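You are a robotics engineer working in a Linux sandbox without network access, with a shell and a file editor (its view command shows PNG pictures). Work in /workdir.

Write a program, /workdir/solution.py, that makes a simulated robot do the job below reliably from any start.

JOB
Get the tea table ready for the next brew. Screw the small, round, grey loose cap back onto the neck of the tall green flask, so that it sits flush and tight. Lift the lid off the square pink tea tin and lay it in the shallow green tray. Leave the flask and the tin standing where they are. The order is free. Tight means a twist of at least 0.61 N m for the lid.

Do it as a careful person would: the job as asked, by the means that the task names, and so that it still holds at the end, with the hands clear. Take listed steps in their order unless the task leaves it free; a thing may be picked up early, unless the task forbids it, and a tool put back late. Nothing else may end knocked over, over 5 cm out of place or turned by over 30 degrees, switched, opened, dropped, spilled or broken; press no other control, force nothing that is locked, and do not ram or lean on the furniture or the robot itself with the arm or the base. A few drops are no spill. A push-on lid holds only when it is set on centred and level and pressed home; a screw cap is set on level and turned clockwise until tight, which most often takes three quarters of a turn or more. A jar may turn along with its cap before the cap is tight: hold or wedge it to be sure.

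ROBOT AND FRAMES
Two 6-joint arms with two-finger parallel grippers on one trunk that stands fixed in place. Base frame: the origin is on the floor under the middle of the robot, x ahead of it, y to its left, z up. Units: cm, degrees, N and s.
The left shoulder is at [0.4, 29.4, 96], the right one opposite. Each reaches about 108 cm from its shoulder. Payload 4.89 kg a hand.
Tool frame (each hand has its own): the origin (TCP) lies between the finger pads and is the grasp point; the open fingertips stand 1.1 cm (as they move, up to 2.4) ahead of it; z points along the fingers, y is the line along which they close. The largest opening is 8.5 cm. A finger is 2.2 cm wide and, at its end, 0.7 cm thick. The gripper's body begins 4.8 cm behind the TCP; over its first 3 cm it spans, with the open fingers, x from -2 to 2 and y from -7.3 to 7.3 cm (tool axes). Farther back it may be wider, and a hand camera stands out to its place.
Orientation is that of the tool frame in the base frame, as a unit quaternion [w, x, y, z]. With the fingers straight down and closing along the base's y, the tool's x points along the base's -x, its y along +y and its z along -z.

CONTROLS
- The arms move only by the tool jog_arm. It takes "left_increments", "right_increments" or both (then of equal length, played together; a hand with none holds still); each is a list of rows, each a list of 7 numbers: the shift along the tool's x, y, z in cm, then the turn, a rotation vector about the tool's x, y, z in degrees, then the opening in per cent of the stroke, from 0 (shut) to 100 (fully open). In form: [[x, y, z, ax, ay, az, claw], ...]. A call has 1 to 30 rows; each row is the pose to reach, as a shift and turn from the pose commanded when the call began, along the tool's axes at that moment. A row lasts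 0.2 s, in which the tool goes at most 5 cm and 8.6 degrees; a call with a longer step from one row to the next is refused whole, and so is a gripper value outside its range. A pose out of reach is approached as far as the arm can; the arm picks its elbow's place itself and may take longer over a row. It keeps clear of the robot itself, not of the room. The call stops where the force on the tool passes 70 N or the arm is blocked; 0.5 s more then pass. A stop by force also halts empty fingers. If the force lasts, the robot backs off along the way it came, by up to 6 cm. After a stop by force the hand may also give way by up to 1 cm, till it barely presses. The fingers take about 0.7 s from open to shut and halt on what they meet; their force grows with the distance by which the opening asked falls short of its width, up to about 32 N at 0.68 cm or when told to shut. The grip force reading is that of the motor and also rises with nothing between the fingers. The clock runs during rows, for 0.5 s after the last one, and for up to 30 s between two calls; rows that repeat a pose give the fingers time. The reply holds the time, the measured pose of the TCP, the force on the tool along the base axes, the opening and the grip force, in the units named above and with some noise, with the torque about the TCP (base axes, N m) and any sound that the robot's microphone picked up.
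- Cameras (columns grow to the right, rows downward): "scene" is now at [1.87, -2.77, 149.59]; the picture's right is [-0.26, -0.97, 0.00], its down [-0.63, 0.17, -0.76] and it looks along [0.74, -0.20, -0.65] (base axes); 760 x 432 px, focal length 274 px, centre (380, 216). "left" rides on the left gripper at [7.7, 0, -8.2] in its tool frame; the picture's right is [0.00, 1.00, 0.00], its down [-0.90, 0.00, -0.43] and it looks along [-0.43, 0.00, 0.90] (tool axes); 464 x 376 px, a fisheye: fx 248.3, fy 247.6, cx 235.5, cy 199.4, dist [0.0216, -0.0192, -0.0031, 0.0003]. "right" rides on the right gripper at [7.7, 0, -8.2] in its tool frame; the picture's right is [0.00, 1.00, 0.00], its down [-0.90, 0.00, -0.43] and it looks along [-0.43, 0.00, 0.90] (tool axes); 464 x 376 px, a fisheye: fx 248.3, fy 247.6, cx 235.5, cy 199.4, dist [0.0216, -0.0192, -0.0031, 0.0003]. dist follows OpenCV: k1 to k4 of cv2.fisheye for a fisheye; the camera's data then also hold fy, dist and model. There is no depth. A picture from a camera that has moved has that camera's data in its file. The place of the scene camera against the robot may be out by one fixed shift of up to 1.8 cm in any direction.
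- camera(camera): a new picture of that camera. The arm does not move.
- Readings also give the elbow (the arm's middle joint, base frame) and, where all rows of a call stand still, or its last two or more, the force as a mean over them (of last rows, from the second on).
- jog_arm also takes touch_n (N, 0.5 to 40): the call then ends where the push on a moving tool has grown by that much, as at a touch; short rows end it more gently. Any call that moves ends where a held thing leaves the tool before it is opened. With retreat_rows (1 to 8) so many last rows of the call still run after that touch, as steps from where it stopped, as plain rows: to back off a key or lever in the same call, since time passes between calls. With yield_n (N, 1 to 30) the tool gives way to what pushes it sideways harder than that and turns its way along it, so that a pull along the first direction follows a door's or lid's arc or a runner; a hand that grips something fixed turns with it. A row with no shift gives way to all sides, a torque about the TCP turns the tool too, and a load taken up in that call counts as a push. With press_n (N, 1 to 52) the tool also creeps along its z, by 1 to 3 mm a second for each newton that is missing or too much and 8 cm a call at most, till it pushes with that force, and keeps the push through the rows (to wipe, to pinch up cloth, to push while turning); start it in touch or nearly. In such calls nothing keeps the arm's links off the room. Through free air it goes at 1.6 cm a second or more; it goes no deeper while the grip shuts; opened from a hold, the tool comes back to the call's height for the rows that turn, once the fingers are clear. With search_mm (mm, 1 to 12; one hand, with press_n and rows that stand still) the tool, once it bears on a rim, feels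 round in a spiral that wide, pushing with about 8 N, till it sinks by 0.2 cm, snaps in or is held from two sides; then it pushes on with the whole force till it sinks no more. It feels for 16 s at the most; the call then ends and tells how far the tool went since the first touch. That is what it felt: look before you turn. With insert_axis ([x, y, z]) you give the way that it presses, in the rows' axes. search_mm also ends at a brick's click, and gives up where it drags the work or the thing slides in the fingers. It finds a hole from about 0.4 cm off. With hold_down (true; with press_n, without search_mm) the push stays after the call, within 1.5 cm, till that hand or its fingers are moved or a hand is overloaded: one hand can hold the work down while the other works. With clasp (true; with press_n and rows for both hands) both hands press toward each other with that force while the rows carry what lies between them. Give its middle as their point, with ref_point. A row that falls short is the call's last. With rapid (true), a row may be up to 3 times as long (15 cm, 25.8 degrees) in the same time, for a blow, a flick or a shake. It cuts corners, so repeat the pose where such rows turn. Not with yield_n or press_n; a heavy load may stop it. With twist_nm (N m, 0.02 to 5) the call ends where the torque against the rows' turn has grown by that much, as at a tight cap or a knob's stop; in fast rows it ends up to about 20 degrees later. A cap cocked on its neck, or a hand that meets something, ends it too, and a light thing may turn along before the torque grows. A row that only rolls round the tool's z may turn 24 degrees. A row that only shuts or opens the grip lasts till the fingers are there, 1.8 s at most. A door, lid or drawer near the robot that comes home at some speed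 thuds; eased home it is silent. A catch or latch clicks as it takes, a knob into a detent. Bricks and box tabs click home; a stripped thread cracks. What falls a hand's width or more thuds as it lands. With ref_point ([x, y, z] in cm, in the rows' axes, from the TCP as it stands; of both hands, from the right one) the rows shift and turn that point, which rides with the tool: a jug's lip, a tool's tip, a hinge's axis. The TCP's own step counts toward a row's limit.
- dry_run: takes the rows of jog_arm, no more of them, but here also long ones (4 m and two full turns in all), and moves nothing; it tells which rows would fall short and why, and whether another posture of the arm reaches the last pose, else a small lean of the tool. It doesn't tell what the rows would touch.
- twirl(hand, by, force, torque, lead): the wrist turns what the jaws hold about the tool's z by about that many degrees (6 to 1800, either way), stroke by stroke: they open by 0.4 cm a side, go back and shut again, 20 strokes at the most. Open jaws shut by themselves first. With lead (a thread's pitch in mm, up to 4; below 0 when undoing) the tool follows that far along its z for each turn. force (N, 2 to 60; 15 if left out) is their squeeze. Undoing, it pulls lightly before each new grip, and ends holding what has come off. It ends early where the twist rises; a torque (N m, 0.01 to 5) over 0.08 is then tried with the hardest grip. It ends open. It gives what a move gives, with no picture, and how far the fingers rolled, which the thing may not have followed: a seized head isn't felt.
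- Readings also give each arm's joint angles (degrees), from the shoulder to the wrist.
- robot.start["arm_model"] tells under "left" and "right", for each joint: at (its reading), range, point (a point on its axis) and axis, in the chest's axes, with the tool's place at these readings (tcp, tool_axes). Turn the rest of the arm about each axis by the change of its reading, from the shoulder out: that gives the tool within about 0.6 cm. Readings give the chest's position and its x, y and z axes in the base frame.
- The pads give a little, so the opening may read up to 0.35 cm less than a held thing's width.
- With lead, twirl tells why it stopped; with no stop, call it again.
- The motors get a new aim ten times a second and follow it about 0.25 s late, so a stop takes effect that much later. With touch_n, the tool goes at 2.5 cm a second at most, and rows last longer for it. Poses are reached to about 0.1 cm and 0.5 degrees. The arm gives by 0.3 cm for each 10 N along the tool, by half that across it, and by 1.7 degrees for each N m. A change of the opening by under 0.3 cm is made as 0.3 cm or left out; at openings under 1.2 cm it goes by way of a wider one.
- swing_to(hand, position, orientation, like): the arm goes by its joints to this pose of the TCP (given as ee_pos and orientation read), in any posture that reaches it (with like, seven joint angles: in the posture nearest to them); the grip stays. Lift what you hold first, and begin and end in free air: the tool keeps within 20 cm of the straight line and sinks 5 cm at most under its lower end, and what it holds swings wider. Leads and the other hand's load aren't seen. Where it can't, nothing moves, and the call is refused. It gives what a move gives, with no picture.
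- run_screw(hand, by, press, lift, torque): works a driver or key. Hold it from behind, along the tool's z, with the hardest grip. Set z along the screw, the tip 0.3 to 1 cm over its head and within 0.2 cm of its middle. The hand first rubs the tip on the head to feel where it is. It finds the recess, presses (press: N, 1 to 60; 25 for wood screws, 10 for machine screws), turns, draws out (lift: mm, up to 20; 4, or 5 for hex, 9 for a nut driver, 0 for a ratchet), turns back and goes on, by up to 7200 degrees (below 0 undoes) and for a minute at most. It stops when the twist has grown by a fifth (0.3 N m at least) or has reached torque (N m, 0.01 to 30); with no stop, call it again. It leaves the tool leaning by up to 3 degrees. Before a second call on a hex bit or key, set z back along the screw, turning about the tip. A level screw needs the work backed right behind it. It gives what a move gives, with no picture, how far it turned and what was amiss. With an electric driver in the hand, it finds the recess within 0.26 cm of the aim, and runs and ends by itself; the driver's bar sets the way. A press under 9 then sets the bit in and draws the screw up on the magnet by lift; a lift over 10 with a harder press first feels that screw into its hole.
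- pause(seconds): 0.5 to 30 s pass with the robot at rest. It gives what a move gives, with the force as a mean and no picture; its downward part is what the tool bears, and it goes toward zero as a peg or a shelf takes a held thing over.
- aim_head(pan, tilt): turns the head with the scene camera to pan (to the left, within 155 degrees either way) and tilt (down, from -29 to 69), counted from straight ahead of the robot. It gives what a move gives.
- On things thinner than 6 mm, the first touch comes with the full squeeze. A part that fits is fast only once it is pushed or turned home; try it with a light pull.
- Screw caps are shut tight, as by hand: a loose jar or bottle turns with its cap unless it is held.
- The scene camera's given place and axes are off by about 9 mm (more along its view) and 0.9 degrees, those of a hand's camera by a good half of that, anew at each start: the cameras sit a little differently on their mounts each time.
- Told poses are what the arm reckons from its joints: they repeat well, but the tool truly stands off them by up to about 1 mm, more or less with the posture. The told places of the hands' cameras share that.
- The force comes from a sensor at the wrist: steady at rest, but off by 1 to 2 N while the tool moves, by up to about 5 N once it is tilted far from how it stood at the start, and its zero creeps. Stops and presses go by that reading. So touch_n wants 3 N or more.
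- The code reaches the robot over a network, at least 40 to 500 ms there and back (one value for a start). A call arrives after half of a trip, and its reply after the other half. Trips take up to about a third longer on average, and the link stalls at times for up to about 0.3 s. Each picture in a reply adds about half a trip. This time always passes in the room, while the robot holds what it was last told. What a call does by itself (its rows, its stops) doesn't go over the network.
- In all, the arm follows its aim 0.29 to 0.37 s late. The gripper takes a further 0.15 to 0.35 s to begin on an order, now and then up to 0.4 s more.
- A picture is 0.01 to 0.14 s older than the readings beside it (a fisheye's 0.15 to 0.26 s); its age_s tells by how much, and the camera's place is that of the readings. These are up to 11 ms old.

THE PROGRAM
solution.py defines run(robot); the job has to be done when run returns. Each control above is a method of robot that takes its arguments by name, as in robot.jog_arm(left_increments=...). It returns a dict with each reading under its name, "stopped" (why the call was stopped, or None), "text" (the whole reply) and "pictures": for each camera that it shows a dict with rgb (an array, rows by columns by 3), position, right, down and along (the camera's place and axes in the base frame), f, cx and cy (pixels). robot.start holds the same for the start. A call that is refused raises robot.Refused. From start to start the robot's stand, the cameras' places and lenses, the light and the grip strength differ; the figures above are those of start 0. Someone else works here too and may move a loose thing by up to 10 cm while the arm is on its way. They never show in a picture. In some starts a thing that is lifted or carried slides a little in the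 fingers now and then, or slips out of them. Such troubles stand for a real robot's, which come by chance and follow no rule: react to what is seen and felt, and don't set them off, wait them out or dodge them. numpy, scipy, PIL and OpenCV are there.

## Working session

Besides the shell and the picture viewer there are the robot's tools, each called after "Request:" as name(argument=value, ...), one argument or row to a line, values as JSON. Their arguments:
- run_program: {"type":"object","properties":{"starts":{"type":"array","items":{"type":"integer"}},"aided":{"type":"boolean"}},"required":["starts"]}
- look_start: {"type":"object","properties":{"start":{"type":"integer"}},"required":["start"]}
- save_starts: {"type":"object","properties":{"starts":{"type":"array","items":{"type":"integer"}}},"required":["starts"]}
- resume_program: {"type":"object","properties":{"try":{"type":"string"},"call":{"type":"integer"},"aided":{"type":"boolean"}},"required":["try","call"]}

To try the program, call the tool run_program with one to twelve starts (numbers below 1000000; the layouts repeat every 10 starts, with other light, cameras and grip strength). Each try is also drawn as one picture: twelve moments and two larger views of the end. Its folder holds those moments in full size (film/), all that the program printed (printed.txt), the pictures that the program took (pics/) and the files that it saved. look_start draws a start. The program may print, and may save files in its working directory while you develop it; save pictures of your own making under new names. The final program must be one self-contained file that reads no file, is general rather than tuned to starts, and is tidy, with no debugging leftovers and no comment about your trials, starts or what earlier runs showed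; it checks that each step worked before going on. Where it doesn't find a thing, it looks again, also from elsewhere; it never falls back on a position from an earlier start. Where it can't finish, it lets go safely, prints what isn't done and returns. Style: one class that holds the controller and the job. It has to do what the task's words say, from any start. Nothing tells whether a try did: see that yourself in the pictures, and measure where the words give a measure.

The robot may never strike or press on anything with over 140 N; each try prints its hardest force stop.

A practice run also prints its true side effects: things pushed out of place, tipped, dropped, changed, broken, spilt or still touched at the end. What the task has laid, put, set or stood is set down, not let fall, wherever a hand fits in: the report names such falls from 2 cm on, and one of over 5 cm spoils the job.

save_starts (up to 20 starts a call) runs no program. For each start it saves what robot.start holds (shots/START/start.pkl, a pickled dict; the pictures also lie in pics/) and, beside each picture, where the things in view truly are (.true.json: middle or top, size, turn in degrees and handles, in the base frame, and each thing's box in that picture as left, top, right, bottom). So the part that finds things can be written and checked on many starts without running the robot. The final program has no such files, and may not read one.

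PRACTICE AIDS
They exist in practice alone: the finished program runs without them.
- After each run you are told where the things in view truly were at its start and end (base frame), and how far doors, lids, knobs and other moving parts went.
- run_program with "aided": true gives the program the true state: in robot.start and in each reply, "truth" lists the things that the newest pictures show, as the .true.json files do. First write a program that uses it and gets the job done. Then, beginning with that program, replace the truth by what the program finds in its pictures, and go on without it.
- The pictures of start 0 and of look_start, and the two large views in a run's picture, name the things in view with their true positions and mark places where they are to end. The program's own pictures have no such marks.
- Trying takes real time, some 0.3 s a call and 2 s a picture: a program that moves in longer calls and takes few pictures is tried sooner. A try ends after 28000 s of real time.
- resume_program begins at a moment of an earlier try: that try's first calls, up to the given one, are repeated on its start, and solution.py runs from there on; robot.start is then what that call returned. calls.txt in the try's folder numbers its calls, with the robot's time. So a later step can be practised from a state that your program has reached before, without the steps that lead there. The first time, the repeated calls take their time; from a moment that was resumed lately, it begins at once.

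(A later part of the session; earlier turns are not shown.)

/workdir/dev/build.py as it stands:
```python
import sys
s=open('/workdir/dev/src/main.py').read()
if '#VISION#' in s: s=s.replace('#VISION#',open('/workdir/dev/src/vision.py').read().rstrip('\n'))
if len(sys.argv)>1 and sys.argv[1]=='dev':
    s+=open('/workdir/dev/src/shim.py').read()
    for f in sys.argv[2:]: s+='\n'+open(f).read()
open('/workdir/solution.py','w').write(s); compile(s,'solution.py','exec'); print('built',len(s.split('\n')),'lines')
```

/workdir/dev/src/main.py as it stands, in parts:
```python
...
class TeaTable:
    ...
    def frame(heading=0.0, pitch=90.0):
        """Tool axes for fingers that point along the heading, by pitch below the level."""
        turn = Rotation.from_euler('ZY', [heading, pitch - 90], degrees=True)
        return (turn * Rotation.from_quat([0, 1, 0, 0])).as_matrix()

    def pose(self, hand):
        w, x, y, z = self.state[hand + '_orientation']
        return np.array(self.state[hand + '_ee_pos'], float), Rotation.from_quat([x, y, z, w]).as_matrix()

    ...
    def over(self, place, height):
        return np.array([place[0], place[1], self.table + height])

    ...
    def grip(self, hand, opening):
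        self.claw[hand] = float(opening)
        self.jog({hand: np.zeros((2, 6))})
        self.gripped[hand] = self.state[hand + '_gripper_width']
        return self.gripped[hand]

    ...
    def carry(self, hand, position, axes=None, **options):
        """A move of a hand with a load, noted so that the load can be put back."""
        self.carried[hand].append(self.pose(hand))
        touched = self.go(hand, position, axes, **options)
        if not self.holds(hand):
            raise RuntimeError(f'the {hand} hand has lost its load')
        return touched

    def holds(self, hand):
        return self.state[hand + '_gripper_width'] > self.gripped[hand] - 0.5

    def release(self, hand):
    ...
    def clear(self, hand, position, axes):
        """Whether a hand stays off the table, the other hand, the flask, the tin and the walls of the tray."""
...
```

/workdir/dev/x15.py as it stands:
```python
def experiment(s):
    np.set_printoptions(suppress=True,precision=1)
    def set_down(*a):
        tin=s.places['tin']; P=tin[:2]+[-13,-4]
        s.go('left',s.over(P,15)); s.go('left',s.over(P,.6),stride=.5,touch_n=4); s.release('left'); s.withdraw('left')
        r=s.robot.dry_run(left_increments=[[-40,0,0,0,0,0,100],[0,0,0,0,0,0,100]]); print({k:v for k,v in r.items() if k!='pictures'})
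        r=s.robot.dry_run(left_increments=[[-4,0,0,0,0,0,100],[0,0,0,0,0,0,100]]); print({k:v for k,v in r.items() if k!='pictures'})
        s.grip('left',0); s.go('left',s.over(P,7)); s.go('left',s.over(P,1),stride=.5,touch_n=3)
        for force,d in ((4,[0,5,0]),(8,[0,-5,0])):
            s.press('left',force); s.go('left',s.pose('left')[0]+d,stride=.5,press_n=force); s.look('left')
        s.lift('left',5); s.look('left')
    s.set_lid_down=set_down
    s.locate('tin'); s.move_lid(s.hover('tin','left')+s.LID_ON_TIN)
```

```bash
cd /workdir; cat -n dev/src/main.py | sed -n 420,900p
```

```text
   420	        parts = cast(place)
   421	        every = np.vstack(parts)
   422	        starts = np.cumsum([0] + [len(part) for part in parts])
   423	        hulls = [start + cv2.convexHull(part.astype(np.float32), returnPoints=False)[:, 0]
   424	                 for start, part in zip(starts, parts)]
   425	        weights, normals = [], []
   426	        for hull in hulls[:1] if name == 'flask' and self.cap_fetched else hulls:
   427	            others = [every[other].astype(np.float32) for other in hulls if other is not hull]
   428	            loop = np.r_[hull, hull[0]]
   429	            sides = np.diff(every[loop], axis=0)
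   430	            run = np.r_[0, np.cumsum(np.linalg.norm(sides, axis=1))]
   431	            for distance in np.arange(0.01, run[-1], 0.25):
   432	                i = np.searchsorted(run, distance) - 1
   433	                share = (distance - run[i]) / (run[i + 1] - run[i])
   434	                weight = np.zeros(len(every))
   435	                weight[loop[i:i + 2]] = 1 - share, share
   436	                if all(cv2.pointPolygonTest(other, tuple(weight @ every), True) < -0.05 for other in others):
   437	                    weights.append(weight)
   438	                    normals.append(sides[i, ::-1] * [1, -1] / (run[i + 1] - run[i]))
   439	        weights, normals = np.array(weights), np.array(normals)
   440	        spots = weights @ every
   441	        ticks = np.arange(-reach - 4 * pixel, reach + 4 * pixel, pixel / 2)
   442	        across = spots[:, None] + normals[:, None] * ticks[:, None]
   443	        profile = self.sample(view, self.contrast(name, view), np.dstack([across, np.full(across.shape[:2], level)]))
   444	        kernel = np.array([[1, 2, 3, 3, 2, 0, -2, -3, -3, -2, -1]]) / 11
   445	        fall = np.nan_to_num(cv2.filter2D(profile, -1, kernel))[:, 5:-5]
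   446	        peak = np.clip(fall.argmax(axis=1), 1, fall.shape[1] - 2)
   447	        before, top, after = (fall[np.arange(len(fall)), peak + d] for d in (-1, 0, 1))
   448	        good = (top > 0.15) & (top >= before) & (top >= after)
   449	        offsets = ticks[5:-5][peak] + pixel / 4 * (before - after) / (before + after - 2 * top - 1e-6)
   450	        seen = spots + normals * offsets[:, None]
   451	        return lambda at: np.sum((seen - weights @ np.vstack(cast(at))) * normals, axis=1)[good], len(spots)
   452	
   453	    def fit(self, name, views, guess, free=(0, 1, 3)):
   454	        """Moves a place along its free entries till the outline fits the views. Also gives the share that fits."""
   455	        place, free = np.array(guess, float), list(free)
   456	        for reach in (1.5, 1.0, 0.6, 0.35, 0.35)[len(free) < 6:]:
   457	            outlines = [self.edges(name, view, place, reach) for view in views]
   458	
   459	            def misses(values):
   460	                at = place.copy()
   461	                at[free] = values[1:]
   462	                gaps = [outline(at) - values[0] for outline, _ in outlines]
   463	                return np.concatenate([[2 * values[0]], 0.002 * (at - guess), *gaps])
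   464	
   465	            result = least_squares(misses, np.r_[0, place[free]], loss='cauchy', f_scale=max(reach / 5, 0.08))
   466	            place[free] = result.x[1:]
   467	            if np.linalg.norm((place - guess)[:3]) > 8:
   468	                return np.array(guess, float), 0.0
   469	        return place, np.sum(np.abs(result.fun[7:]) < 0.18) / sum(count for _, count in outlines)
   470	
   471	    def best_fit(self, name, views, guesses, free):
   472	        return max((self.fit(name, views, guess, free) for guess in guesses), key=lambda item: item[1])
   473	
   474	    def survey(self):
   475	        """Looks over the whole table with both hands, from new viewpoints each time, for the things without a place."""
   476	        views = {hand: [] for hand in self.SIDE}
   477	        ahead, aside = next(self.shifts)
   478	        for x, y, z, heading, pitch in self.SURVEY:
   479	            self.move({hand: ([x + ahead, side * (y + aside), z], self.frame(side * heading, pitch))
   480	                       for hand, side in self.SIDE.items()})
   481	            for hand in self.SIDE:
   482	                views[hand].append(self.look(hand))
   483	        if self.table is None:
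   484	            rough = self.table_height(views['left'], (75, 24))
   485	            heights = [self.calibrate(views[hand], (75, 24 * side), rough) for hand, side in self.SIDE.items()]
   486	            self.table = np.mean(heights)
   487	        for name in self.SHAPES:
   488	            if name not in self.places and (name != 'lid' or self.lid_loose):
   489	                feet = self.LID_FEET if name == 'lid' else (0,)
   490	                place, score = max((self.search(name, seen, (75, 0), 55, feet) for seen in views.values()),
   491	                                   key=lambda item: item[1])
   492	                if score > self.LEAST_SCORE[name]:
   493	                    self.places[name] = place
   494	
   495	    def locate(self, *names):
   496	        if not self.places.keys() >= set(names):
   497	            self.survey()
   498	        for name in names:
   499	            if name not in self.places:
   500	                raise RuntimeError(f'the {name} is not to be found')
   501	
   502	    def measure(self, name, views, feet=(0,), free=(0, 1, 3)):
   503	        """Measures the place of a thing at or near the one where it was last seen."""
   504	        found, score = self.search(name, views, self.places[name], 14, feet)
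   505	        place, share = self.best_fit(name, views, (found, self.places[name]), free)
   506	        if score < self.LEAST_SCORE[name] or share < self.LEAST_SHARE[name]:
   507	            raise RuntimeError(f'the {name} is not in sight')
   508	        period = self.SYMMETRY.get(name)
   509	        place[3] = (place[3] + period / 2) % period - period / 2 if period else 0
   510	        self.places[name] = place
   511	        return place
   512	
   513	    def hover(self, name, hand):
   514	        """Measures a thing from above. The hand follows one that was moved, and turns round one that is hidden."""
   515	        for heading in (0, 0, 80, -80, 0):
   516	            before = self.places[name]
   517	            self.fly(hand, before, self.frame(heading))
   518	            seen = self.attempt(self.measure, name, [self.look(hand)])
   519	            if seen and np.linalg.norm(self.places[name][:2] - before[:2]) < 3:
   520	                return self.places[name]
   521	        raise RuntimeError(f'the {name} is not where it was')
   522	
   523	    def confirm(self, name, hand):
   524	        """Measures a thing again just before a hand takes it."""
   525	        before = self.places[name]
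   526	        place = self.measure(name, [self.look(hand)])
   527	        if np.linalg.norm(place[:2] - before[:2]) > 1:
   528	            raise RuntimeError(f'the {name} has been moved')
   529	        return place
   530	
   531	    # ---------------------------------------------------------------- the lid
   532	
   533	    def take_lid(self, middle, axes):
   534	        """Grips the lid, which is nearly as wide as the jaws open. A finger that lands on it shows by its lever."""
   535	        for _ in range(6):
   536	            self.go('left', middle - 3 * axes[:, 2], axes)
   537	            self.go('left', middle - 2.6 * axes[:, 2], axes)
   538	            zero = np.array(self.state['left_torque'])
   539	            self.go('left', middle + 0.3 * axes[:, 2], axes, stride=0.3, touch_n=4)
   540	            if (middle - self.pose('left')[0]) @ axes[:, 2] < 1.1:
   541	                break
   542	            self.press('left', 6)
   543	            middle = middle - np.sign((self.state['left_torque'] - zero) @ axes[:, 0]) * 0.18 * axes[:, 1]
   544	            self.go('left', self.pose('left')[0] - 1.5 * axes[:, 2])
   545	        else:
   546	            raise RuntimeError('the fingers do not get round the lid')
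   547	        if not 7.8 < self.grip('left', 85) < 8.4:
   548	            raise RuntimeError('the grip missed the lid')
   549	
   550	    def pull_lid(self):
   551	        """Pulls the gripped lid off while the right hand holds the tin."""
   552	        tin = self.places['tin']
   553	        axes, ahead = self.frame(tin[3], 33), self.frame(tin[3], 0)[:, 2]
   554	        hold = self.over(tin, 5.7) - 1.8 * ahead
   555	        for position in (self.over((52, -22), 22), hold - 20 * ahead + [0, 0, 12], hold - 9 * ahead):
   556	            self.enter('right', position, axes)
   557	        if self.enter('right', hold, axes, touch_n=6) or not 7.0 < self.grip('right', 0) < 7.7:
   558	            raise RuntimeError('the grip missed the tin')
   559	        self.lid_loose = True
   560	        for by, stride in ((1.5, 0.25), (2.5, 1)):
   561	            self.carry('left', self.pose('left')[0] + [0, 0, by], stride=stride)
   562	        if self.state['left_force'][2] < -10:
   563	            raise RuntimeError('the lid does not come off')
   564	        self.withdraw('right')
   565	
   566	    def find_lid(self):
   567	        """Measures the place and tilt of the loose lid from three sides, from as near as there is room."""
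   568	        self.locate('lid')
   569	        lid = self.places['lid']
   570	        spot = self.over(lid, max(14, lid[2] + 8))
   571	        while not all(self.clear('left', spot, self.frame(heading)) for heading in range(-90, 91, 30)):
   572	            spot[2] += 2
   573	        self.descend('left', spot, self.frame(-90))
   574	        views = [self.look('left')]
   575	        for heading in (0, 90):
   576	            self.go('left', spot, self.frame(heading))
   577	            views.append(self.look('left'))
   578	        self.go('left', spot, self.frame())
   579	        self.withdraw('left')
   580	        return self.measure('lid', views, self.LID_FEET, free=range(6))
   581	
   582	    def in_tray(self, lid):
   583	        tray = self.places['tray']
   584	        local = (self.corners('lid', lid)[0] - self.over(tray, 0)) @ self.attitude(tray)
   585	        return np.all(np.abs(local) < [8.6, 5.6, 3.6])
   586	
   587	    def span_lid(self, lid):
   588	        """Takes the lid across its width. Gives the pitch and offset of the grip."""
   589	        grips = self.grips(lid, 90, (90, 76, 104, 64, 52), [(shift, 0, 0) for shift in (0, -1.3, 1.3)])
   590	        position, axes, *grip = self.choose('left', grips) or self.fail('the hand has no room at the lid')
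   591	        self.descend('left', position - 4.8 * axes[:, 2], axes)
   592	        if not self.lid_loose:
   593	            position = position + np.r_[(self.confirm('tin', 'left') - lid)[:2], 0]
   594	        self.take_lid(position, axes)
   595	        return grip
   596	
   597	    def pinch_lid(self, lid):
   598	        """Takes a lid that lies upside down by its highest wall, and gives the pitch and offset of the grip.
   599	
   600	        Gives None for one that lies upright: its top halts the fingers early.
   601	        """
   602	        self.grip('left', 30)
   603	        walls = [(position + [0, 0, 2], self.frame(np.degrees(np.arctan2(-axes[0, 1], axes[1, 1]))), *rest)
   604	                 for position, axes, *rest in self.grips(lid, 90, offsets=[(0, 3.9, 0), (0, -3.9, 0)])]
   605	        wall = self.choose('left', sorted(walls, key=lambda item: -round(item[0][2], 1)))
   606	        if wall:
   607	            position, axes, *grip = wall
   608	            self.descend('left', position + [0, 0, 3], axes)
   609	            if self.lift('left', -6.5, stride=0.4, touch_n=3) and self.pose('left')[0][2] < position[2] - 0.1:
   610	                self.lift('left', 0.4)
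   611	                self.grip('left', 0)
   612	                return grip
   613	            self.go('left', self.above('left', position, axes))
   614	        self.release('left')
   615	        return None
   616	
   617	    def move_lid(self, lid):
   618	        """Takes the lid off the tin, or up from where it has fallen, and lowers it into the tray till it touches."""
   619	        pitch, offset = self.lid_loose and self.pinch_lid(lid) or self.span_lid(lid)
   620	        if lid[2] > 8:
   621	            self.pull_lid()
   622	        else:
   623	            position, axes = self.pose('left')
   624	            self.carry('left', position - 4 * axes[:, 2], stride=1)
   625	            self.carry('left', position + axes[:, 2] / axes[2, 2] * (self.table + 15 - position[2]))
   626	        self.places.pop('lid', None)
   627	        axes = self.frame(self.places['tray'][3] - 90)
   628	        self.carry('left', self.over(self.places['tray'], 15) - 7 * axes[:, 0], axes)
   629	        tray = self.measure('tray', [self.look('left')])
   630	        spot = self.over(tray, 0) + axes @ offset
   631	        self.carry('left', self.over(spot, 7), self.frame(tray[3] - 90, pitch))
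   632	        if not self.carry('left', self.over(spot, 0.6), stride=0.3, touch_n=4):
   633	            raise RuntimeError('the lid does not reach the floor of the tray')
   634	        self.grip('left', min(self.claw['left'] + 25, 100))
   635	        self.carried['left'].clear()
   636	        self.places['lid'] = tray
   637	        self.lift('left', 4)
   638	        self.withdraw('left')
   639	
   640	    def lay_lid(self):
   641	        self.locate('tray', 'tin')
   642	        self.hover('tray', 'left')
   643	        lid = self.find_lid() if self.lid_loose else self.hover('tin', 'left') + self.LID_ON_TIN
   644	        if not self.in_tray(lid):
   645	            self.move_lid(lid * [1, 1, 0, 1, 0, 0] if lid[2] < 1.3 else lid)
   646	            if not self.in_tray(self.find_lid()):
   647	                raise RuntimeError('the lid does not lie flat in the tray')
   648	
   649	    # ---------------------------------------------------------------- the cap
   650	
   651	    def bear_down(self, force):
   652	        """Has the left hand press the flask onto the table, and keep that up."""
   653	        self.bearing = force
   654	        self.press('left', force, insert_axis=[1, 0, 0], hold_down=True)
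   655	
   656	    def approach_flask(self, height):
   657	        """Brings the open left hand up to the flask from the side. Gives its axes."""
   658	        flask, axes = self.places['flask'], self.frame(-30, 0)
   659	        self.enter('left', self.over(flask, self.TRAVEL) - 20 * axes[:, 2], axes)
   660	        self.enter('left', self.over(flask, height) - 13 * axes[:, 2], axes)
   661	        return axes
   662	
   663	    def hold_flask(self):
   664	        """Takes the flask by its shoulder with the left hand, while the right one keeps it in sight."""
   665	        self.hover('flask', 'right')
   666	        axes = self.approach_flask(22)
   667	        for gap in (9, 5.5, 0):
   668	            flask = self.confirm('flask', 'right')
   669	            if self.enter('left', self.over(flask, 22) - gap * axes[:, 2], axes, touch_n=5):
   670	                raise RuntimeError('the hand has met the flask')
   671	        if not 6.8 < self.grip('left', 80) < 8.0:
   672	            raise RuntimeError('the grip missed the flask')
   673	        self.bear_down(12)
   674	        self.grip('left', 0)
   675	        self.bear_down(24)
   676	
   677	    def take_cap(self, cap, axes):
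   678	        position = self.over(cap, cap[2] + 0.9 + 1.1 * abs(axes[2, 0])) - 1.45 * axes[:, 2]
   679	        self.go('right', position - 2.2 * axes[:, 2], axes)
   680	        if self.go('right', position, axes, touch_n=5) or not 5.4 < self.grip('right', 0) < 6.3:
   681	            raise RuntimeError('the grip missed the cap')
   682	
   683	    def fetch_cap(self):
   684	        """Takes the cap from the table to the neck. A slide in the fingers shows by a change of their opening."""
   685	        cap = self.hover('cap', 'right')
   686	        grips = self.grips(cap, 30, (90, 76, 104, 64, 52))
   687	        position, axes, *_ = self.choose('right', grips) or self.fail('the hand has no room at the cap')
   688	        self.descend('right', position - 7 * axes[:, 2], axes)
   689	        self.take_cap(self.confirm('cap', 'right'), axes)
   690	        held = self.pose('right')[0] - self.over(self.places.pop('cap'), 0)
   691	        self.cap_fetched = True
   692	        for place in (cap, self.places['flask']):
   693	            self.carry('right', self.in_reach('right', self.over(place, self.RIM + 2.2) + held, axes))
   694	        if abs(self.state['right_gripper_width'] - self.gripped['right']) > 0.035 or not self.seat_cap(held, axes):
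   695	            self.cap_fetched = False
   696	            raise RuntimeError('the cap needs a new grip')
   697	
   698	    def seat_cap(self, held, axes):
   699	        """Lowers the cap onto the neck, and feels round if it lands on the rim. Tells whether it has sunk."""
   700	        mouth = self.over(self.places['flask'], self.RIM) + held
   701	        self.carry('right', mouth + [0, 0, 1.2], axes)
   702	        touched = self.carry('right', mouth - [0, 0, 3], stride=0.3, touch_n=4)
   703	        if touched and self.pose('right')[0][2] > mouth[2] - 0.6:
   704	            self.press('right', 8, search_mm=6)
   705	        return touched and self.pose('right')[0][2] < mouth[2] - 0.6
   706	
   707	    def inspect_cap(self):
   708	        """Lets go of the cap and looks at it on the flask. Gives its place and how it lies."""
   709	        flask = self.places['flask']
   710	        self.release('right')
   711	        spot = self.in_reach('right', self.over(flask, self.RIM + 6), self.frame())
   712	        self.lift('right', self.RIM + 3.5 - self.height('right'))
   713	        self.go('right', spot)
   714	        self.go('right', spot, self.frame())
   715	        view = self.look('right')
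   716	        if self.search('cap', [view], flask, 2, (self.RIM - 1.1, self.RIM))[1] < 0.48:
   717	            self.cap_fetched = False
   718	            raise RuntimeError('the cap is not on the flask')
   719	        seat = np.r_[flask[:2], self.RIM - 1.2, 0, 0, 0]
   720	        cap, share = self.fit('cap', [view], seat, (0, 1, 2))
   721	        tilted = [seat + [0, 0, 0.5, 0, *tilt] for tilt in ((18, 0), (-18, 0), (0, 18), (0, -18))]
   722	        leaning = self.best_fit('cap', [view], tilted, (0, 1, 2, 4, 5))[1]
   723	        if share > max(leaning - 0.08, 0.78) and np.all(np.abs(cap - seat)[:3] < [1.2, 1.2, 0.65]):
   724	            return cap, 'seated'
   725	        face = self.sample(view, view['light'], self.grid(flask, 1.4, 0.2, self.table + self.RIM + 2.2))
   726	        return seat, 'upside down' if face.std() > 0.2 else 'crooked'
   727	
   728	    def turn_cap_over(self, cap):
   729	        """Has the left hand turn over a cap that lies upside down on the neck."""
   730	        self.park('right')
   731	        self.withdraw('left')
   732	        axes = self.approach_flask(self.RIM + 1.1)
   733	        middle = self.over(cap, self.RIM + 1.1)
   734	        if self.go('left', middle, axes, touch_n=5) or not 5.4 < self.grip('left', 0) < 6.0:
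   735	            raise RuntimeError('the grip missed the cap')
   736	        rolled = axes @ Rotation.from_euler('z', 174, degrees=True).as_matrix()
   737	        self.carry('left', middle + [0, 0, 5])
   738	        self.carry('left', middle + [0, 0, 5], rolled)
   739	        self.carry('left', self.over(cap, self.RIM + 0.7), stride=0.3, touch_n=4)
   740	        self.release('left')
   741	        self.go('left', middle - 10 * axes[:, 2])
   742	        self.withdraw('left')
   743	
   744	    def tighten(self, cap):
   745	        """Turns the cap clockwise for one stroke of the wrist, or till the twist has risen.
   746	
   747	        Tells whether the cap has stood the twist from the outset, as only a tight one does after a fresh grip.
   748	        """
   749	        zero, twist, turned, end = self.state['right_torque'][2], 0.0, 0, 300
   750	        self.take_cap(cap, self.frame(158))
   751	        while twist < self.TIGHT and turned < end:
   752	            turn = 15 if twist < 0.3 and turned >= 12 else 4
   753	            self.jog({'right': np.outer([0.5, 1], [0, 0, 0, 0, 0, turn])}, press_n=12)
   754	            twist = max(twist, self.state['right_torque'][2] - zero)
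   755	            turned += turn
   756	            if twist >= 0.3:
   757	                end = min(end, turned + 24)
   758	        return twist >= self.TIGHT_ENOUGH and turned <= 36
   759	
   760	    def screw_cap(self):
   761	        self.locate('flask', *([] if self.cap_fetched else ['cap']))
   762	        self.hold_flask()
   763	        if not self.cap_fetched:
   764	            self.fetch_cap()
   765	        tight = False
   766	        for heading in (0, 90) * 5:
   767	            cap, lie = self.inspect_cap()
   768	            if lie == 'upside down':
   769	                self.turn_cap_over(cap)
   770	                self.hold_flask()
   771	            elif lie == 'crooked':
   772	                self.take_cap(cap, self.frame(heading))
   773	                self.press('right', 8, search_mm=6)
   774	                tight = False
   775	            elif not tight:
   776	                tight = self.tighten(cap)
   777	            else:
   778	                return
   779	        raise RuntimeError('the cap does not come to sit flush and tight')
   780	
   781	    # ---------------------------------------------------------------- the whole job
   782	
   783	    @staticmethod
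   784	    def fail(reason):
   785	        raise RuntimeError(reason)
   786	
   787	    def attempt(self, step, *arguments):
   788	        """Runs a step. Tells whether it worked, and prints why where it did not."""
   789	        try:
   790	            step(*arguments)
   791	        except (RuntimeError, ValueError, cv2.error, self.robot.Refused) as trouble:
   792	            print('Trouble:', trouble)
   793	            return False
   794	        return True
   795	
   796	    def work(self):
   797	        """Does both parts. After a trouble the hands let go, and the part is taken up again from what is seen."""
   798	        pending = {'screwing the cap on tight': self.screw_cap, 'laying the lid in the tray': self.lay_lid}
   799	        for _ in range(self.ATTEMPTS):
   800	            for name, part in list(pending.items()):
   801	                if self.attempt(part):
   802	                    del pending[name]
   803	                else:
   804	                    self.places = {'tin': self.places['tin']} if self.lid_loose else {}
   805	                if self.table is not None:
   806	                    for hand in ('right', 'left'):
   807	                        self.attempt(self.park, hand)
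   808	        print('Not done: ' + ' and '.join(pending) if pending else 'The lid lies in the tray and the cap is tight.')
   809	
   810	
   811	def run(robot):
   812	    TeaTable(robot).work()
```

```bash
cd /workdir; cat dev/x14.py; cat dev/sl.sh; cat dev/tr.sh; cat dev/src/shim.py; ls; ls tries 2>/dev/null | tail -20
```

```text
def experiment(s):
    # the lid is let fall during the carry
    np.set_printoptions(suppress=True,precision=1)
    k=CASES[int(round(s.robot.start['left_ee_pos'][0]*100))]
    inner=s.carry; n=[0]
    def carry(hand,position,axes=None,**o):
        if hand=='left':
            n[0]+=1
            call,share=DROP[k]
            if n[0]==call:
                p,a=s.pose(hand); b=a if axes is None else axes
                r=Rotation.from_rotvec(share*Rotation.from_matrix(a.T@b).as_rotvec()).as_matrix()
                inner(hand,p+share*(position-p),a@r); s.grip(hand,100); s.grip(hand,85); print('let fall at',s.pose(hand)[0])
        return inner(hand,position,axes,**o)
    s.carry=carry
    s.screw_cap=lambda:None
    s.work()
DROP=[(2,1),(3,.1),(3,.2),(3,.35),(3,.5),(3,.65),(3,.8),(3,1),(4,.5),(3,.42),(3,.28),(4,.2)]
CASES={k:i for i,k in enumerate([3629,5143,4472,3574,3607,5146,3693,4345,5185,4461,4456,4988])}
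#!/bin/bash
grep -E "TRUE \('(lid|tea tin|kit)|pinch_lid \[|in_tray|pinch_lid.*touch_n|grip<pinch_lid.* w[01]\.|take_lid.*(touch_n)|grip<take_lid|left the tool|move_lid.*touch_n': 4" /workdir/runs/$1/trace.txt | sed -E "s/move<go<//; s/<(spy_<)?move_lid//; s/<lay_lid<attempt<experiment//; s/, \(8.2, 8.2, 1.8\)//; s/, \(17.0, 11.0, 3.0\)//; s/, \(7.4, 7.4, 11.3\)//; s/ F\[.*T\[[^]]*\]//; s/ j-?[0-9.]+.*//; s/^ +//; s/TRUE //; s/^[0-9]+ t[0-9.]+ //" | grep -v "in_tray.*False" | sed 1,2d | head -${2:-16} | cut -c1-120
#!/bin/bash
grep -vE "survey" /workdir/runs/$1/trace.txt | sed -E "s/move<go<//; s/<attempt(<experiment)?//g; s/<screw_cap//; s/<lay_lid//; s/<spy_//; s/the force on the tool changed by as much as was asked.*/TOUCH/" | cut -c1-${2:-170}


import pickle as _pickle
class _Spy:
    def __init__(s, robot):
        s._r = robot; s.start = robot.start; s.Refused = robot.Refused; s.n = 0; s.log = []; s.last = robot.start; s.out = open('trace.txt', 'w'); s.seen = {}
    def say(s, *a):
        print(*a, file=s.out, flush=True)
    def __getattr__(s, name):
        def call(**k):
            import sys
            f = sys._getframe(1); st = []
            while f and f.f_code.co_name != 'run':
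                st.append(f.f_code.co_name); f = f.f_back
            r = getattr(s._r, name)(**k); s.n += 1
            head = f"{s.n} t{r.get('time_s')} {'<'.join(x for x in st if x not in ('jog','work','spy'))} {name if name!='jog_arm' else ''} " + str({a: b for a, b in k.items() if 'incr' not in a} or '')
            if 'left_ee_pos' in r:
                s.last = r
                for h in ('left', 'right'):
                    if h + '_increments' in k or k.get('hand') == h:
                        head += f" {h[0].upper()} {r[h+'_ee_pos']} F{r[h+'_force']} T{r[h+'_torque']} w{r[h+'_gripper_width']} g{r[h+'_grip_force']} j{r[h+'_joint angles'][-1]}"
                if 'right_increments' in k and 'left_increments' not in k and r['left_gripper_width'] < 8.3: head += '(L' + f" z{r['left_ee_pos'][2]} F{r['left_force'][2]} w{r['left_gripper_width']} g{r['left_grip_force']})"
                for l in r['text'].split('\n'):
                    if l and not l.startswith(('left_', 'right_', 'time_s', 'chest', 'head pan', 'left joints', 'right joints', 'taken')): head += ' | ' + l
            s.say(head)
            if name == 'camera':
                s.log.append(dict(n=s.n, cam=k['camera'], pic=r['pictures'][k['camera']], truth=r.get('truth'), read={a: b for a, b in s.last.items() if a not in ('pictures', 'truth')}, stack=st))
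                for t in r.get('truth') or []:
                    key = (t['name'], tuple(t.get('size', ())))
                    if t['name'] == 'mug': key = ('mug', round(t.get('yaw', 0) / 20))
                    now = (*t['centre'], t.get('yaw', 0), t.get('tilt', 0))
                    if key in s.seen and np.abs((np.array(now) - s.seen[key]) * [1, 1, 1, .05, .1]).max() > 0.04:
                        s.say('      TRUE', key, now)
                    if key not in s.seen and t['name'] in ('lid', 'tea flask', 'tea tin', 'kit tray'): s.say('      FIRST', key, now)
                    s.seen[key] = now
            return r
        return call


def run(robot):
    spy = _Spy(robot); job = TeaTable(spy)
    def wrap(name):
        inner = getattr(job, name)
        def spy_(*a, **k):
            r = inner(*a, **k); spy.say('    ', name, [x for x in a if isinstance(x, (str, float, int))], [np.round(x, 2).tolist() if x is not None and not isinstance(x, (str, bool, np.bool_)) else x for x in (r if isinstance(r, (tuple, list)) else [r])]); return r
        setattr(job, name, spy_)
    for name in WATCH:
        if hasattr(job, name): wrap(name)
    try:
        (globals().get('experiment') or TeaTable.work)(job)
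    finally:
        _pickle.dump(spy.log, open('log.pkl', 'wb'))
WATCH = ('search', 'fit', 'calibrate', 'inspect_cap', 'tighten', 'pinch_lid', 'in_tray')
dev
m.png
m_a.png
m_b.png
m_c.png
pics
runs
shots
solution.py
start0
summ.py
z1.png
z2.png
```

```bash
cd /workdir; ls runs | tail -14; for k in 2 3; do echo == $k; grep -E "Trouble|let fall|Not done|lies in" runs/037_start$k/printed.txt; grep -n -B3 -A1 "out of reach" runs/037_start$k/trace.txt | cut -c1-330 | head -20; done
```

```text
036_start4
036_start5
036_start6
036_start7
036_start9
037_start1
037_start10
037_start2
037_start3
037_start4
037_start5
037_start6
037_start7
037_start9
== 2
let fall at [76.1 12.  94.5]
Trouble: the lid does not lie flat in the tray
Trouble: a pose is out of reach
Trouble: the tray is not in sight
Trouble: a pose is out of reach
Trouble: the tray is not in sight
Trouble: the tray is not in sight
Trouble: a pose is out of reach
The lid lies in the tray and the cap is tight.
147-     pinch_lid [] [90, [0.0, 3.9, 0.0]]
148-97 t166.0 move<go<carry<carry<move_lid<lay_lid<attempt<experiment   L [69.83, 24.72, 88.95] F[0.6, -0.7, -0.1] T[0.12, 0.09, -0.02] w0.27 g25.8 j131.6
149-98 t167.4 move<go<carry<carry<move_lid<lay_lid<attempt<experiment   L [69.81, 24.73, 94.99] F[0.1, -0.2, 0.1] T[0.04, 0.01, -0.02] w0.27 g25.8 j131.6
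150:99 t169.6 move<go<carry<carry<move_lid<lay_lid<attempt<experiment   L [70.76, 23.37, 94.93] F[0.3, 0.1, -0.6] T[-0.02, 0.04, -0.01] w0.27 g26.1 j175.1 | left hand out of reach, approached as far as the arm can: row 7 (row 7: joint 6 at its end (1 is at the shoulder); short by 0.3 cm and 5.0 degrees)
151-100 t171.4 move<go<fly<park<attempt<experiment   R [51.99, -24.01, 112.93] F[-0.6, -0.8, -1.1] T[0.11, -0.11, -0.03] w8.53 g0.0 j5.8(L z94.93 F0.3 w0.27 g26.6)
--
216-     pinch_lid [] [90, [0.0, 3.9, 0.0]]
217-145 t253.5 move<go<carry<carry<move_lid<lay_lid<attempt<experiment   L [70.05, 24.8, 88.97] F[0.7, -0.6, -0.7] T[0.08, 0.1, 0.0] w0.27 g25.7 j127.7
218-146 t254.9 move<go<carry<carry<move_lid<lay_lid<attempt<experiment   L [70.05, 24.78, 94.93] F[0.2, 0.1, 0.1] T[-0.02, 0.04, -0.02] w0.27 g26.1 j127.7
219:147 t257.3 move<go<carry<carry<move_lid<lay_lid<attempt<experiment   L [70.95, 23.41, 94.95] F[0.1, -0.2, -0.2] T[0.02, 0.03, 0.0] w0.27 g26.5 j175.3 | left hand out of reach, approached as far as the arm can: row 8 (row 8: joint 6 at its end (1 is at the shoulder); short by 0.5 cm and 9.0 degrees)
220-148 t259.1 move<go<fly<park<attempt<experiment   R [51.96, -23.99, 113.04] F[-0.8, -0.6, -0.2] T[0.08, -0.12, -0.02] w8.53 g0.1 j5.4(L z94.95 F0.2 w0.27 g25.9)
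--
290-     pinch_lid [] [90, [0.0, 3.9, 0.0]]
291-195 t348.8 move<go<carry<carry<move_lid<lay_lid<attempt<experiment   L [70.48, 25.35, 87.48] F[0.2, -0.3, -0.3] T[0.04, 0.03, -0.01] w0.27 g26.8 j122.0
292-196 t350.4 move<go<carry<carry<move_lid<lay_lid<attempt<experiment   L [70.49, 25.23, 94.97] F[0.2, -0.7, -0.2] T[0.12, 0.03, 0.0] w0.27 g26.0 j122.1
293:197 t352.9 move<go<carry<carry<move_lid<lay_lid<attempt<experiment   L [71.38, 23.41, 94.94] F[0.2, -0.4, -0.1] T[0.04, 0.06, 0.0] w0.27 g26.2 j175.2 | left hand out of reach, approached as far as the arm can: row 8 (row 8: joint 6 at its end (1 is at the shoulder); short by 0.2 cm and 3.0 degrees)
294-198 t354.7 move<go<fly<park<attempt<experiment   R [51.99, -23.96, 112.99] F[-1.2, -0.4, 0.4] T[0.04, -0.17, -0.03] w8.53 g0.0 j5.7(L z94.97 F-0.1 w0.27 g26.4)
== 3
let fall at [75.6  8.6 94.5]
Trouble: the lid does not lie flat in the tray
Trouble: a pose is out of reach
Trouble: a pose is out of reach
The lid lies in the tray and the cap is tight.
147-     pinch_lid [] [90, [0.0, 3.9, 0.0]]
148-97 t176.9 move<go<carry<carry<move_lid<lay_lid<attempt<experiment   L [65.39, 10.83, 87.08] F[0.0, -0.1, 0.0] T[0.01, 0.0, -0.02] w0.29 g34.9 j123.6
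149-98 t178.6 move<go<carry<carry<move_lid<lay_lid<attempt<experiment   L [65.42, 10.82, 94.91] F[0.0, 0.1, -0.1] T[-0.02, 0.0, -0.02] w0.29 g35.0 j123.6
150:99 t181.2 move<go<carry<carry<move_lid<lay_lid<attempt<experiment   L [68.05, 12.57, 94.88] F[-0.5, -0.3, 0.0] T[0.02, -0.08, -0.01] w0.29 g34.1 j175.4 | left hand out of reach, approached as far as the arm can: row 9 (row 9: joint 6 at its end (1 is at the shoulder); short by 0.3 cm and 9.0 degrees)
151-100 t183.1 move<go<fly<park<attempt<experiment   R [51.97, -23.96, 112.89] F[-1.0, -0.1, 0.1] T[0.01, -0.14, 0.01] w8.52 g0.0 j5.5(L z94.88 F-0.1 w0.29 g35.3)
--
209-     pinch_lid [] [90, [0.0, 3.9, 0.0]]
210-143 t269.0 move<go<carry<carry<move_lid<lay_lid<attempt<experiment   L [65.49, 10.97, 87.11] F[-0.6, 0.0, -0.8] T[0.01, -0.08, 0.0] w0.29 g35.2 j123.3
211-144 t270.7 move<go<carry<carry<move_lid<lay_lid<attempt<experiment   L [65.49, 11.01, 94.85] F[-0.6, 0.0, -0.7] T[-0.01, -0.08, 0.0] w0.29 g35.2 j123.3
212:145 t273.3 move<go<carry<carry<move_lid<lay_lid<attempt<experiment   L [68.03, 12.49, 94.86] F[-0.4, 0.2, 0.2] T[-0.03, -0.07, 0.0] w0.29 g35.0 j175.2 | left hand out of reach, approached as far as the arm can: row 9 (row 9: joint 6 at its end (1 is at the shoulder); short by 0.3 cm and 7.0 degrees)
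213-146 t275.2 move<go<fly<park<attempt<experiment   R [52.01, -24.01, 112.94] F[-0.3, 0.6, 0.2] T[-0.1, -0.02, 0.01] w8.52 g0.0 j5.5(L z94.86 F0.1 w0.29 g35.1)
```

```bash
cd /workdir; for k in 5 9; do echo == $k; grep -E "Trouble|let fall|Not done|lies in" runs/037_start$k/printed.txt; dev/sl.sh 037_start$k 30; done
```

```text
== 5
let fall at [74.5 16.3 94.9]
Trouble: the lid does not lie flat in the tray
Trouble: the left hand has lost its load
The lid lies in the tray and the cap is tight.
('lid') (65.6, 18.8, 82.6, 170.0, 154)
('kit tray') (72.9, 27.1, 81.5, -1.0, 0)
carry<carry  {'touch_n': 4} L [73.08, 26.8, 81.97] w7.25 g0.2
lift<pinch_lid  {'touch_n': 3} L [66.58, 21.22, 84.97] w2.52 g0.1
grip<pinch_lid   L [66.54, 21.21, 85.53] w0.8 g31.8
pinch_lid [] [90, [0.0, 3.9, 0.0]]
('lid') (69.3, 20.3, 92.3, 90.0, 163)
('kit tray') (73.0, 26.8, 81.5, -1.0, 0)
carry<carry  {'touch_n': 4} L [77.05, 26.59, 84.64] w0.27 g27.0
('kit tray') (72.9, 26.8, 81.5, -1.0, 0)
('lid') (73.1, 27.2, 81.3, 89.0, 180)
in_tray [] [np.True_]
== 9
let fall at [75.4  9.2 94.6]
Trouble: the lid does not lie flat in the tray
Trouble: stopped in row 6 (left hand): the held thing left the tool; the commanded pose is now the measured one
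The lid lies in the tray and the cap is tight.
('tea tin') (77.0, 5.1, 85.6, 0.0, 0)
('lid') (71.8, 19.2, 82.9, 180.0, 154)
('kit tray') (72.9, 22.0, 81.5, 0.0, 0)
carry<carry  {'touch_n': 4} L [73.04, 21.95, 83.2] w7.24 g0.7
('lid') (71.0, 19.4, 82.7, 180.0, 157)
('kit tray') (73.1, 21.6, 81.5, 0.0, 0)
lift<pinch_lid  {'touch_n': 3} L [70.96, 16.0, 85.0] w2.56 g0.1
grip<pinch_lid   L [70.99, 16.0, 85.53] w0.68 g32.7
pinch_lid [] [90, [0.0, -3.9, 0.0]]
carry<carry   L [71.84, 15.41, 94.85] w0.0 g23.7
('kit tray') (73.5, 21.3, 81.5, 0.0, 0)
('lid') (80.6, 26.9, 82.7, 65.0, 26)
lift<pinch_lid  {'touch_n': 3} L [79.11, 23.81, 87.02] w2.6 g0.0
pinch_lid [] [None]
take_lid<span_lid  {'touch_n': 4} L [80.7, 27.09, 83.18] w8.48 g0.2
grip<take_lid<span_lid   L [80.67, 27.17, 83.24] w8.16 g26.3
('lid') (73.5, 14.4, 94.3, 0.0, 14)
('kit tray') (73.4, 21.2, 81.5, 0.0, 0)
carry<carry  {'touch_n': 4} L [73.52, 21.13, 82.01] w8.16 g25.9
('lid') (73.5, 21.1, 81.3, -1.0, 0)
in_tray [] [np.True_]
```

```bash
cd /workdir; cp dev/src/main.py dev/src/main_v37.py; python - <<'E'
p='dev/src/main.py'; s=open(p).read()
old="""        return self.state[hand + '_gripper_width'] > self.gripped[hand] - 0.5
"""
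new="""        return self.state[hand + '_gripper_width'] > (self.gripped[hand] - 0.5 if self.gripped[hand] > 2 else 0.1)
"""
assert old in s; s=s.replace(old,new)
old="""        else:
            position, axes = self.pose('left')
            self.carry('left', position - 4 * axes[:, 2], stride=1)
            self.carry('left', position + axes[:, 2] / axes[2, 2] * (self.table + 15 - position[2]))
        self.places.pop('lid', None)
"""
new="""        else:
            self.raise_lid()
        self.places.pop('lid', None)
"""
assert old in s; s=s.replace(old,new)
old="""    def move_lid(self, lid):
"""
new="""    def raise_lid(self):
        \"\"\"Brings a lid that was gripped where it had fallen over the tray, by a low way if that is free.\"\"\"
        position, axes = self.pose('left')
        low_way = np.linspace(self.over(position, 15), self.over(self.places['tray'], 15), 12)
        height = 15 if all(self.clear('left', point, self.frame()) for point in low_way) else self.TRAVEL
        self.carry('left', position - 4 * axes[:, 2], stride=1)
        self.carry('left', position + axes[:, 2] / axes[2, 2] * (self.table + height - position[2]))
        self.carry('left', self.over(self.places['tray'], height), self.frame())

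    def move_lid(self, lid):
"""
assert old in s; s=s.replace(old,new)
open(p,'w').write(s)
p='dev/x14.py'; s=open(p).read()
s=s.replace("inner(hand,p+share*(position-p),a@r); s.grip(hand,100); s.grip(hand,85);","inner(hand,p+share*(position-p),a@r); g=s.gripped[hand]; s.grip(hand,100); s.grip(hand,85); s.gripped[hand]=g;")
open(p,'w').write(s)
s=s.replace("    s.screw_cap=lambda:None\n","")
open('dev/x15.py','w').write(s)
E
awk 'length>120' dev/src/main.py; python dev/build.py dev dev/x15.py
```

```text
built 892 lines
```

Request:
run_program(
  starts=[2,3,5,8,9,11],
  aided=true,
)

```text
start 2: the program ran to its end; ended at 332 s after 192 calls; force stops 0; side effects: none; picture: runs/038_start2/film.png
truly, at the start (base frame, cm): tea flask middle [75.0, -10.0, 92.9], turned 0.0 degrees; tea tin middle [77.0, 10.0, 85.6], turned 0.0 degrees
truly, at the end (base frame, cm): tea flask middle [75.0, -10.0, 92.9], turned 0.0 degrees; tea tin middle [77.0, 10.1, 85.6], turned 0.0 degrees; lid middle [75.0, -10.0, 105.3], turned 98.0 degrees; lid middle [73.0, 26.7, 81.3], turned -90.0 degrees; kit tray middle [73.0, 27.0, 81.5], turned 0.0 degrees
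truly, parts that move: first aid drawer slides from 0 (shut) to 312 (open) mm: 0 at the start, 0 to 0 on the way, 0 at the end; kettle lid turns from 0 (shut) to 82 (open) degrees: -0 at the start, -0 to -0 on the way, -0 at the end; kettle switch turns from 0 (shut) to 14 (open) degrees: 0 at the start, 0 to 0 on the way, 0 at the end; tea drawer slides from 0 (shut) to 312 (open) mm: 0 at the start, 0 to 0 on the way, 0 at the end
let fall at [76.  12.  94.6]
Trouble: the left hand has lost its load
The lid lies in the tray and the cap is tight.

start 3: the program ran to its end; ended at 293 s after 163 calls; force stops 0; side effects: none; picture: runs/038_start3/film.png
truly, at the start (base frame, cm): tea flask middle [75.0, -15.0, 92.9], turned 0.0 degrees; tea tin middle [77.0, 5.0, 85.6], turned 0.0 degrees
truly, at the end (base frame, cm): tea flask middle [75.1, -14.9, 92.9], turned -1.0 degrees; tea tin middle [77.1, 5.0, 85.6], turned 0.0 degrees; lid middle [75.1, -14.9, 105.3], turned 98.0 degrees; lid middle [70.3, 21.8, 81.3], turned 91.0 degrees; kit tray middle [73.0, 22.0, 81.5], turned 0.0 degrees
truly, parts that move: kettle lid turns from 0 (shut) to 82 (open) degrees: -0 at the start, -0 to -0 on the way, -0 at the end; kettle switch turns from 0 (shut) to 14 (open) degrees: 0 at the start, 0 to 0 on the way, 0 at the end; first aid drawer slides from 0 (shut) to 312 (open) mm: 0 at the start, 0 to 0 on the way, 0 at the end; tea drawer slides from 0 (shut) to 312 (open) mm: 0 at the start, 0 to 0 on the way, 0 at the end
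let fall at [75.8  8.6 94.5]
Trouble: the left hand has lost its load
The lid lies in the tray and the cap is tight.

start 5: the program ran to its end; ended at 510 s after 273 calls; force stops 0; side effects: none; picture: runs/038_start5/film.png
truly, at the start (base frame, cm): tea flask middle [75.0, -10.0, 92.9], turned 0.0 degrees; tea tin middle [77.0, 10.0, 85.6], turned 0.0 degrees; lid middle [77.0, 10.0, 90.7], turned 0.0 degrees
truly, at the end (base frame, cm): tea flask middle [75.0, -10.0, 92.9], turned -1.0 degrees; tea tin middle [77.0, 9.9, 85.6], turned 0.0 degrees; lid middle [75.0, -10.0, 105.3], turned 98.0 degrees; kit tray middle [73.0, 27.0, 81.5], turned 0.0 degrees; lid middle [74.1, 26.7, 81.3], turned 158.0 degrees
truly, parts that move: first aid drawer slides from 0 (shut) to 312 (open) mm: 0 at the start, 0 to 0 on the way, 0 at the end; kettle lid turns from 0 (shut) to 82 (open) degrees: -0 at the start, -0 to -0 on the way, -0 at the end; kettle switch turns from 0 (shut) to 14 (open) degrees: 0 at the start, 0 to 0 on the way, 0 at the end; tea drawer slides from 0 (shut) to 312 (open) mm: 0 at the start, 0 to 0 on the way, 0 at the end
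Trouble: the cap needs a new grip
let fall at [74.5 16.2 94.8]
Trouble: the left hand has lost its load
Trouble: the cap needs a new grip
The lid lies in the tray and the cap is tight.

start 8: the program ran to its end; ended at 256 s after 163 calls; force stops 0; side effects: none; picture: runs/038_start8/film.png
truly, at the start (base frame, cm): tea flask middle [75.0, -10.0, 92.9], turned 0.0 degrees; tea tin middle [77.0, 10.0, 85.6], turned 0.0 degrees; lid middle [77.0, 10.0, 90.7], turned 0.0 degrees
truly, at the end (base frame, cm): tea flask middle [75.0, -10.2, 92.9], turned 0.0 degrees; tea tin middle [77.0, 10.0, 85.6], turned 0.0 degrees; lid middle [75.0, -10.2, 105.3], turned 97.0 degrees; lid middle [72.7, 27.9, 81.3], turned 90.0 degrees; kit tray middle [73.0, 27.1, 81.5], turned 0.0 degrees
truly, parts that move: first aid drawer slides from 0 (shut) to 312 (open) mm: 0 at the start, 0 to 0 on the way, 0 at the end; kettle lid turns from 0 (shut) to 82 (open) degrees: -0 at the start, -0 to -0 on the way, -0 at the end; kettle switch turns from 0 (shut) to 14 (open) degrees: 0 at the start, 0 to 0 on the way, 0 at the end; tea drawer slides from 0 (shut) to 312 (open) mm: 0 at the start, 0 to 0 on the way, 0 at the end
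let fall at [72.8 23.4 90.9]
Trouble: the left hand has lost its load
The lid lies in the tray and the cap is tight.

start 9: the program ran to its end; ended at 328 s after 192 calls; force stops 0; side effects: none; picture: runs/038_start9/film.png
truly, at the start (base frame, cm): tea flask middle [75.0, -15.0, 92.9], turned 0.0 degrees; tea tin middle [77.0, 5.0, 85.6], turned 0.0 degrees
truly, at the end (base frame, cm): tea flask middle [75.0, -14.9, 92.9], turned 0.0 degrees; tea tin middle [77.1, 5.1, 85.6], turned 0.0 degrees; lid middle [75.0, -14.9, 105.3], turned 99.0 degrees; lid middle [72.8, 22.0, 81.3], turned -2.0 degrees; kit tray middle [72.7, 22.5, 81.5], turned -2.0 degrees
truly, parts that move: kettle lid turns from 0 (shut) to 82 (open) degrees: -0 at the start, -0 to -0 on the way, -0 at the end; kettle switch turns from 0 (shut) to 14 (open) degrees: 0 at the start, 0 to 0 on the way, 0 at the end; first aid drawer slides from 0 (shut) to 312 (open) mm: 0 at the start, 0 to 0 on the way, 0 at the end; tea drawer slides from 0 (shut) to 312 (open) mm: 0 at the start, 0 to 0 on the way, 0 at the end
let fall at [75.5  9.2 94.7]
Trouble: the left hand has lost its load
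The lid lies in the tray and the cap is tight.

start 11: the program ran to its end; ended at 348 s after 200 calls; force stops 0; side effects: none; picture: runs/038_start11/film.png
truly, at the start (base frame, cm): tea flask middle [70.0, -10.0, 92.9], turned 0.0 degrees; tea tin middle [72.0, 10.0, 85.6], turned 0.0 degrees; lid middle [72.0, 10.0, 90.7], turned 0.0 degrees
truly, at the end (base frame, cm): tea flask middle [70.0, -9.9, 92.9], turned 0.0 degrees; tea tin middle [72.0, 9.9, 85.6], turned 0.0 degrees; lid middle [70.0, -9.9, 105.3], turned 98.0 degrees; lid middle [68.1, 26.5, 81.3], turned -90.0 degrees; kit tray middle [68.0, 27.0, 81.5], turned 0.0 degrees
truly, parts that move: kettle lid turns from 0 (shut) to 82 (open) degrees: -0 at the start, -0 to -0 on the way, -0 at the end; first aid drawer slides from 0 (shut) to 312 (open) mm: 0 at the start, 0 to 0 on the way, 0 at the end; kettle switch turns from 0 (shut) to 14 (open) degrees: 0 at the start, 0 to 0 on the way, 0 at the end; tea drawer slides from 0 (shut) to 312 (open) mm: 0 at the start, 0 to 0 on the way, 0 at the end
let fall at [67.9 21.4 93.4]
Trouble: the left hand has lost its load
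The lid lies in the tray and the cap is tight.
```

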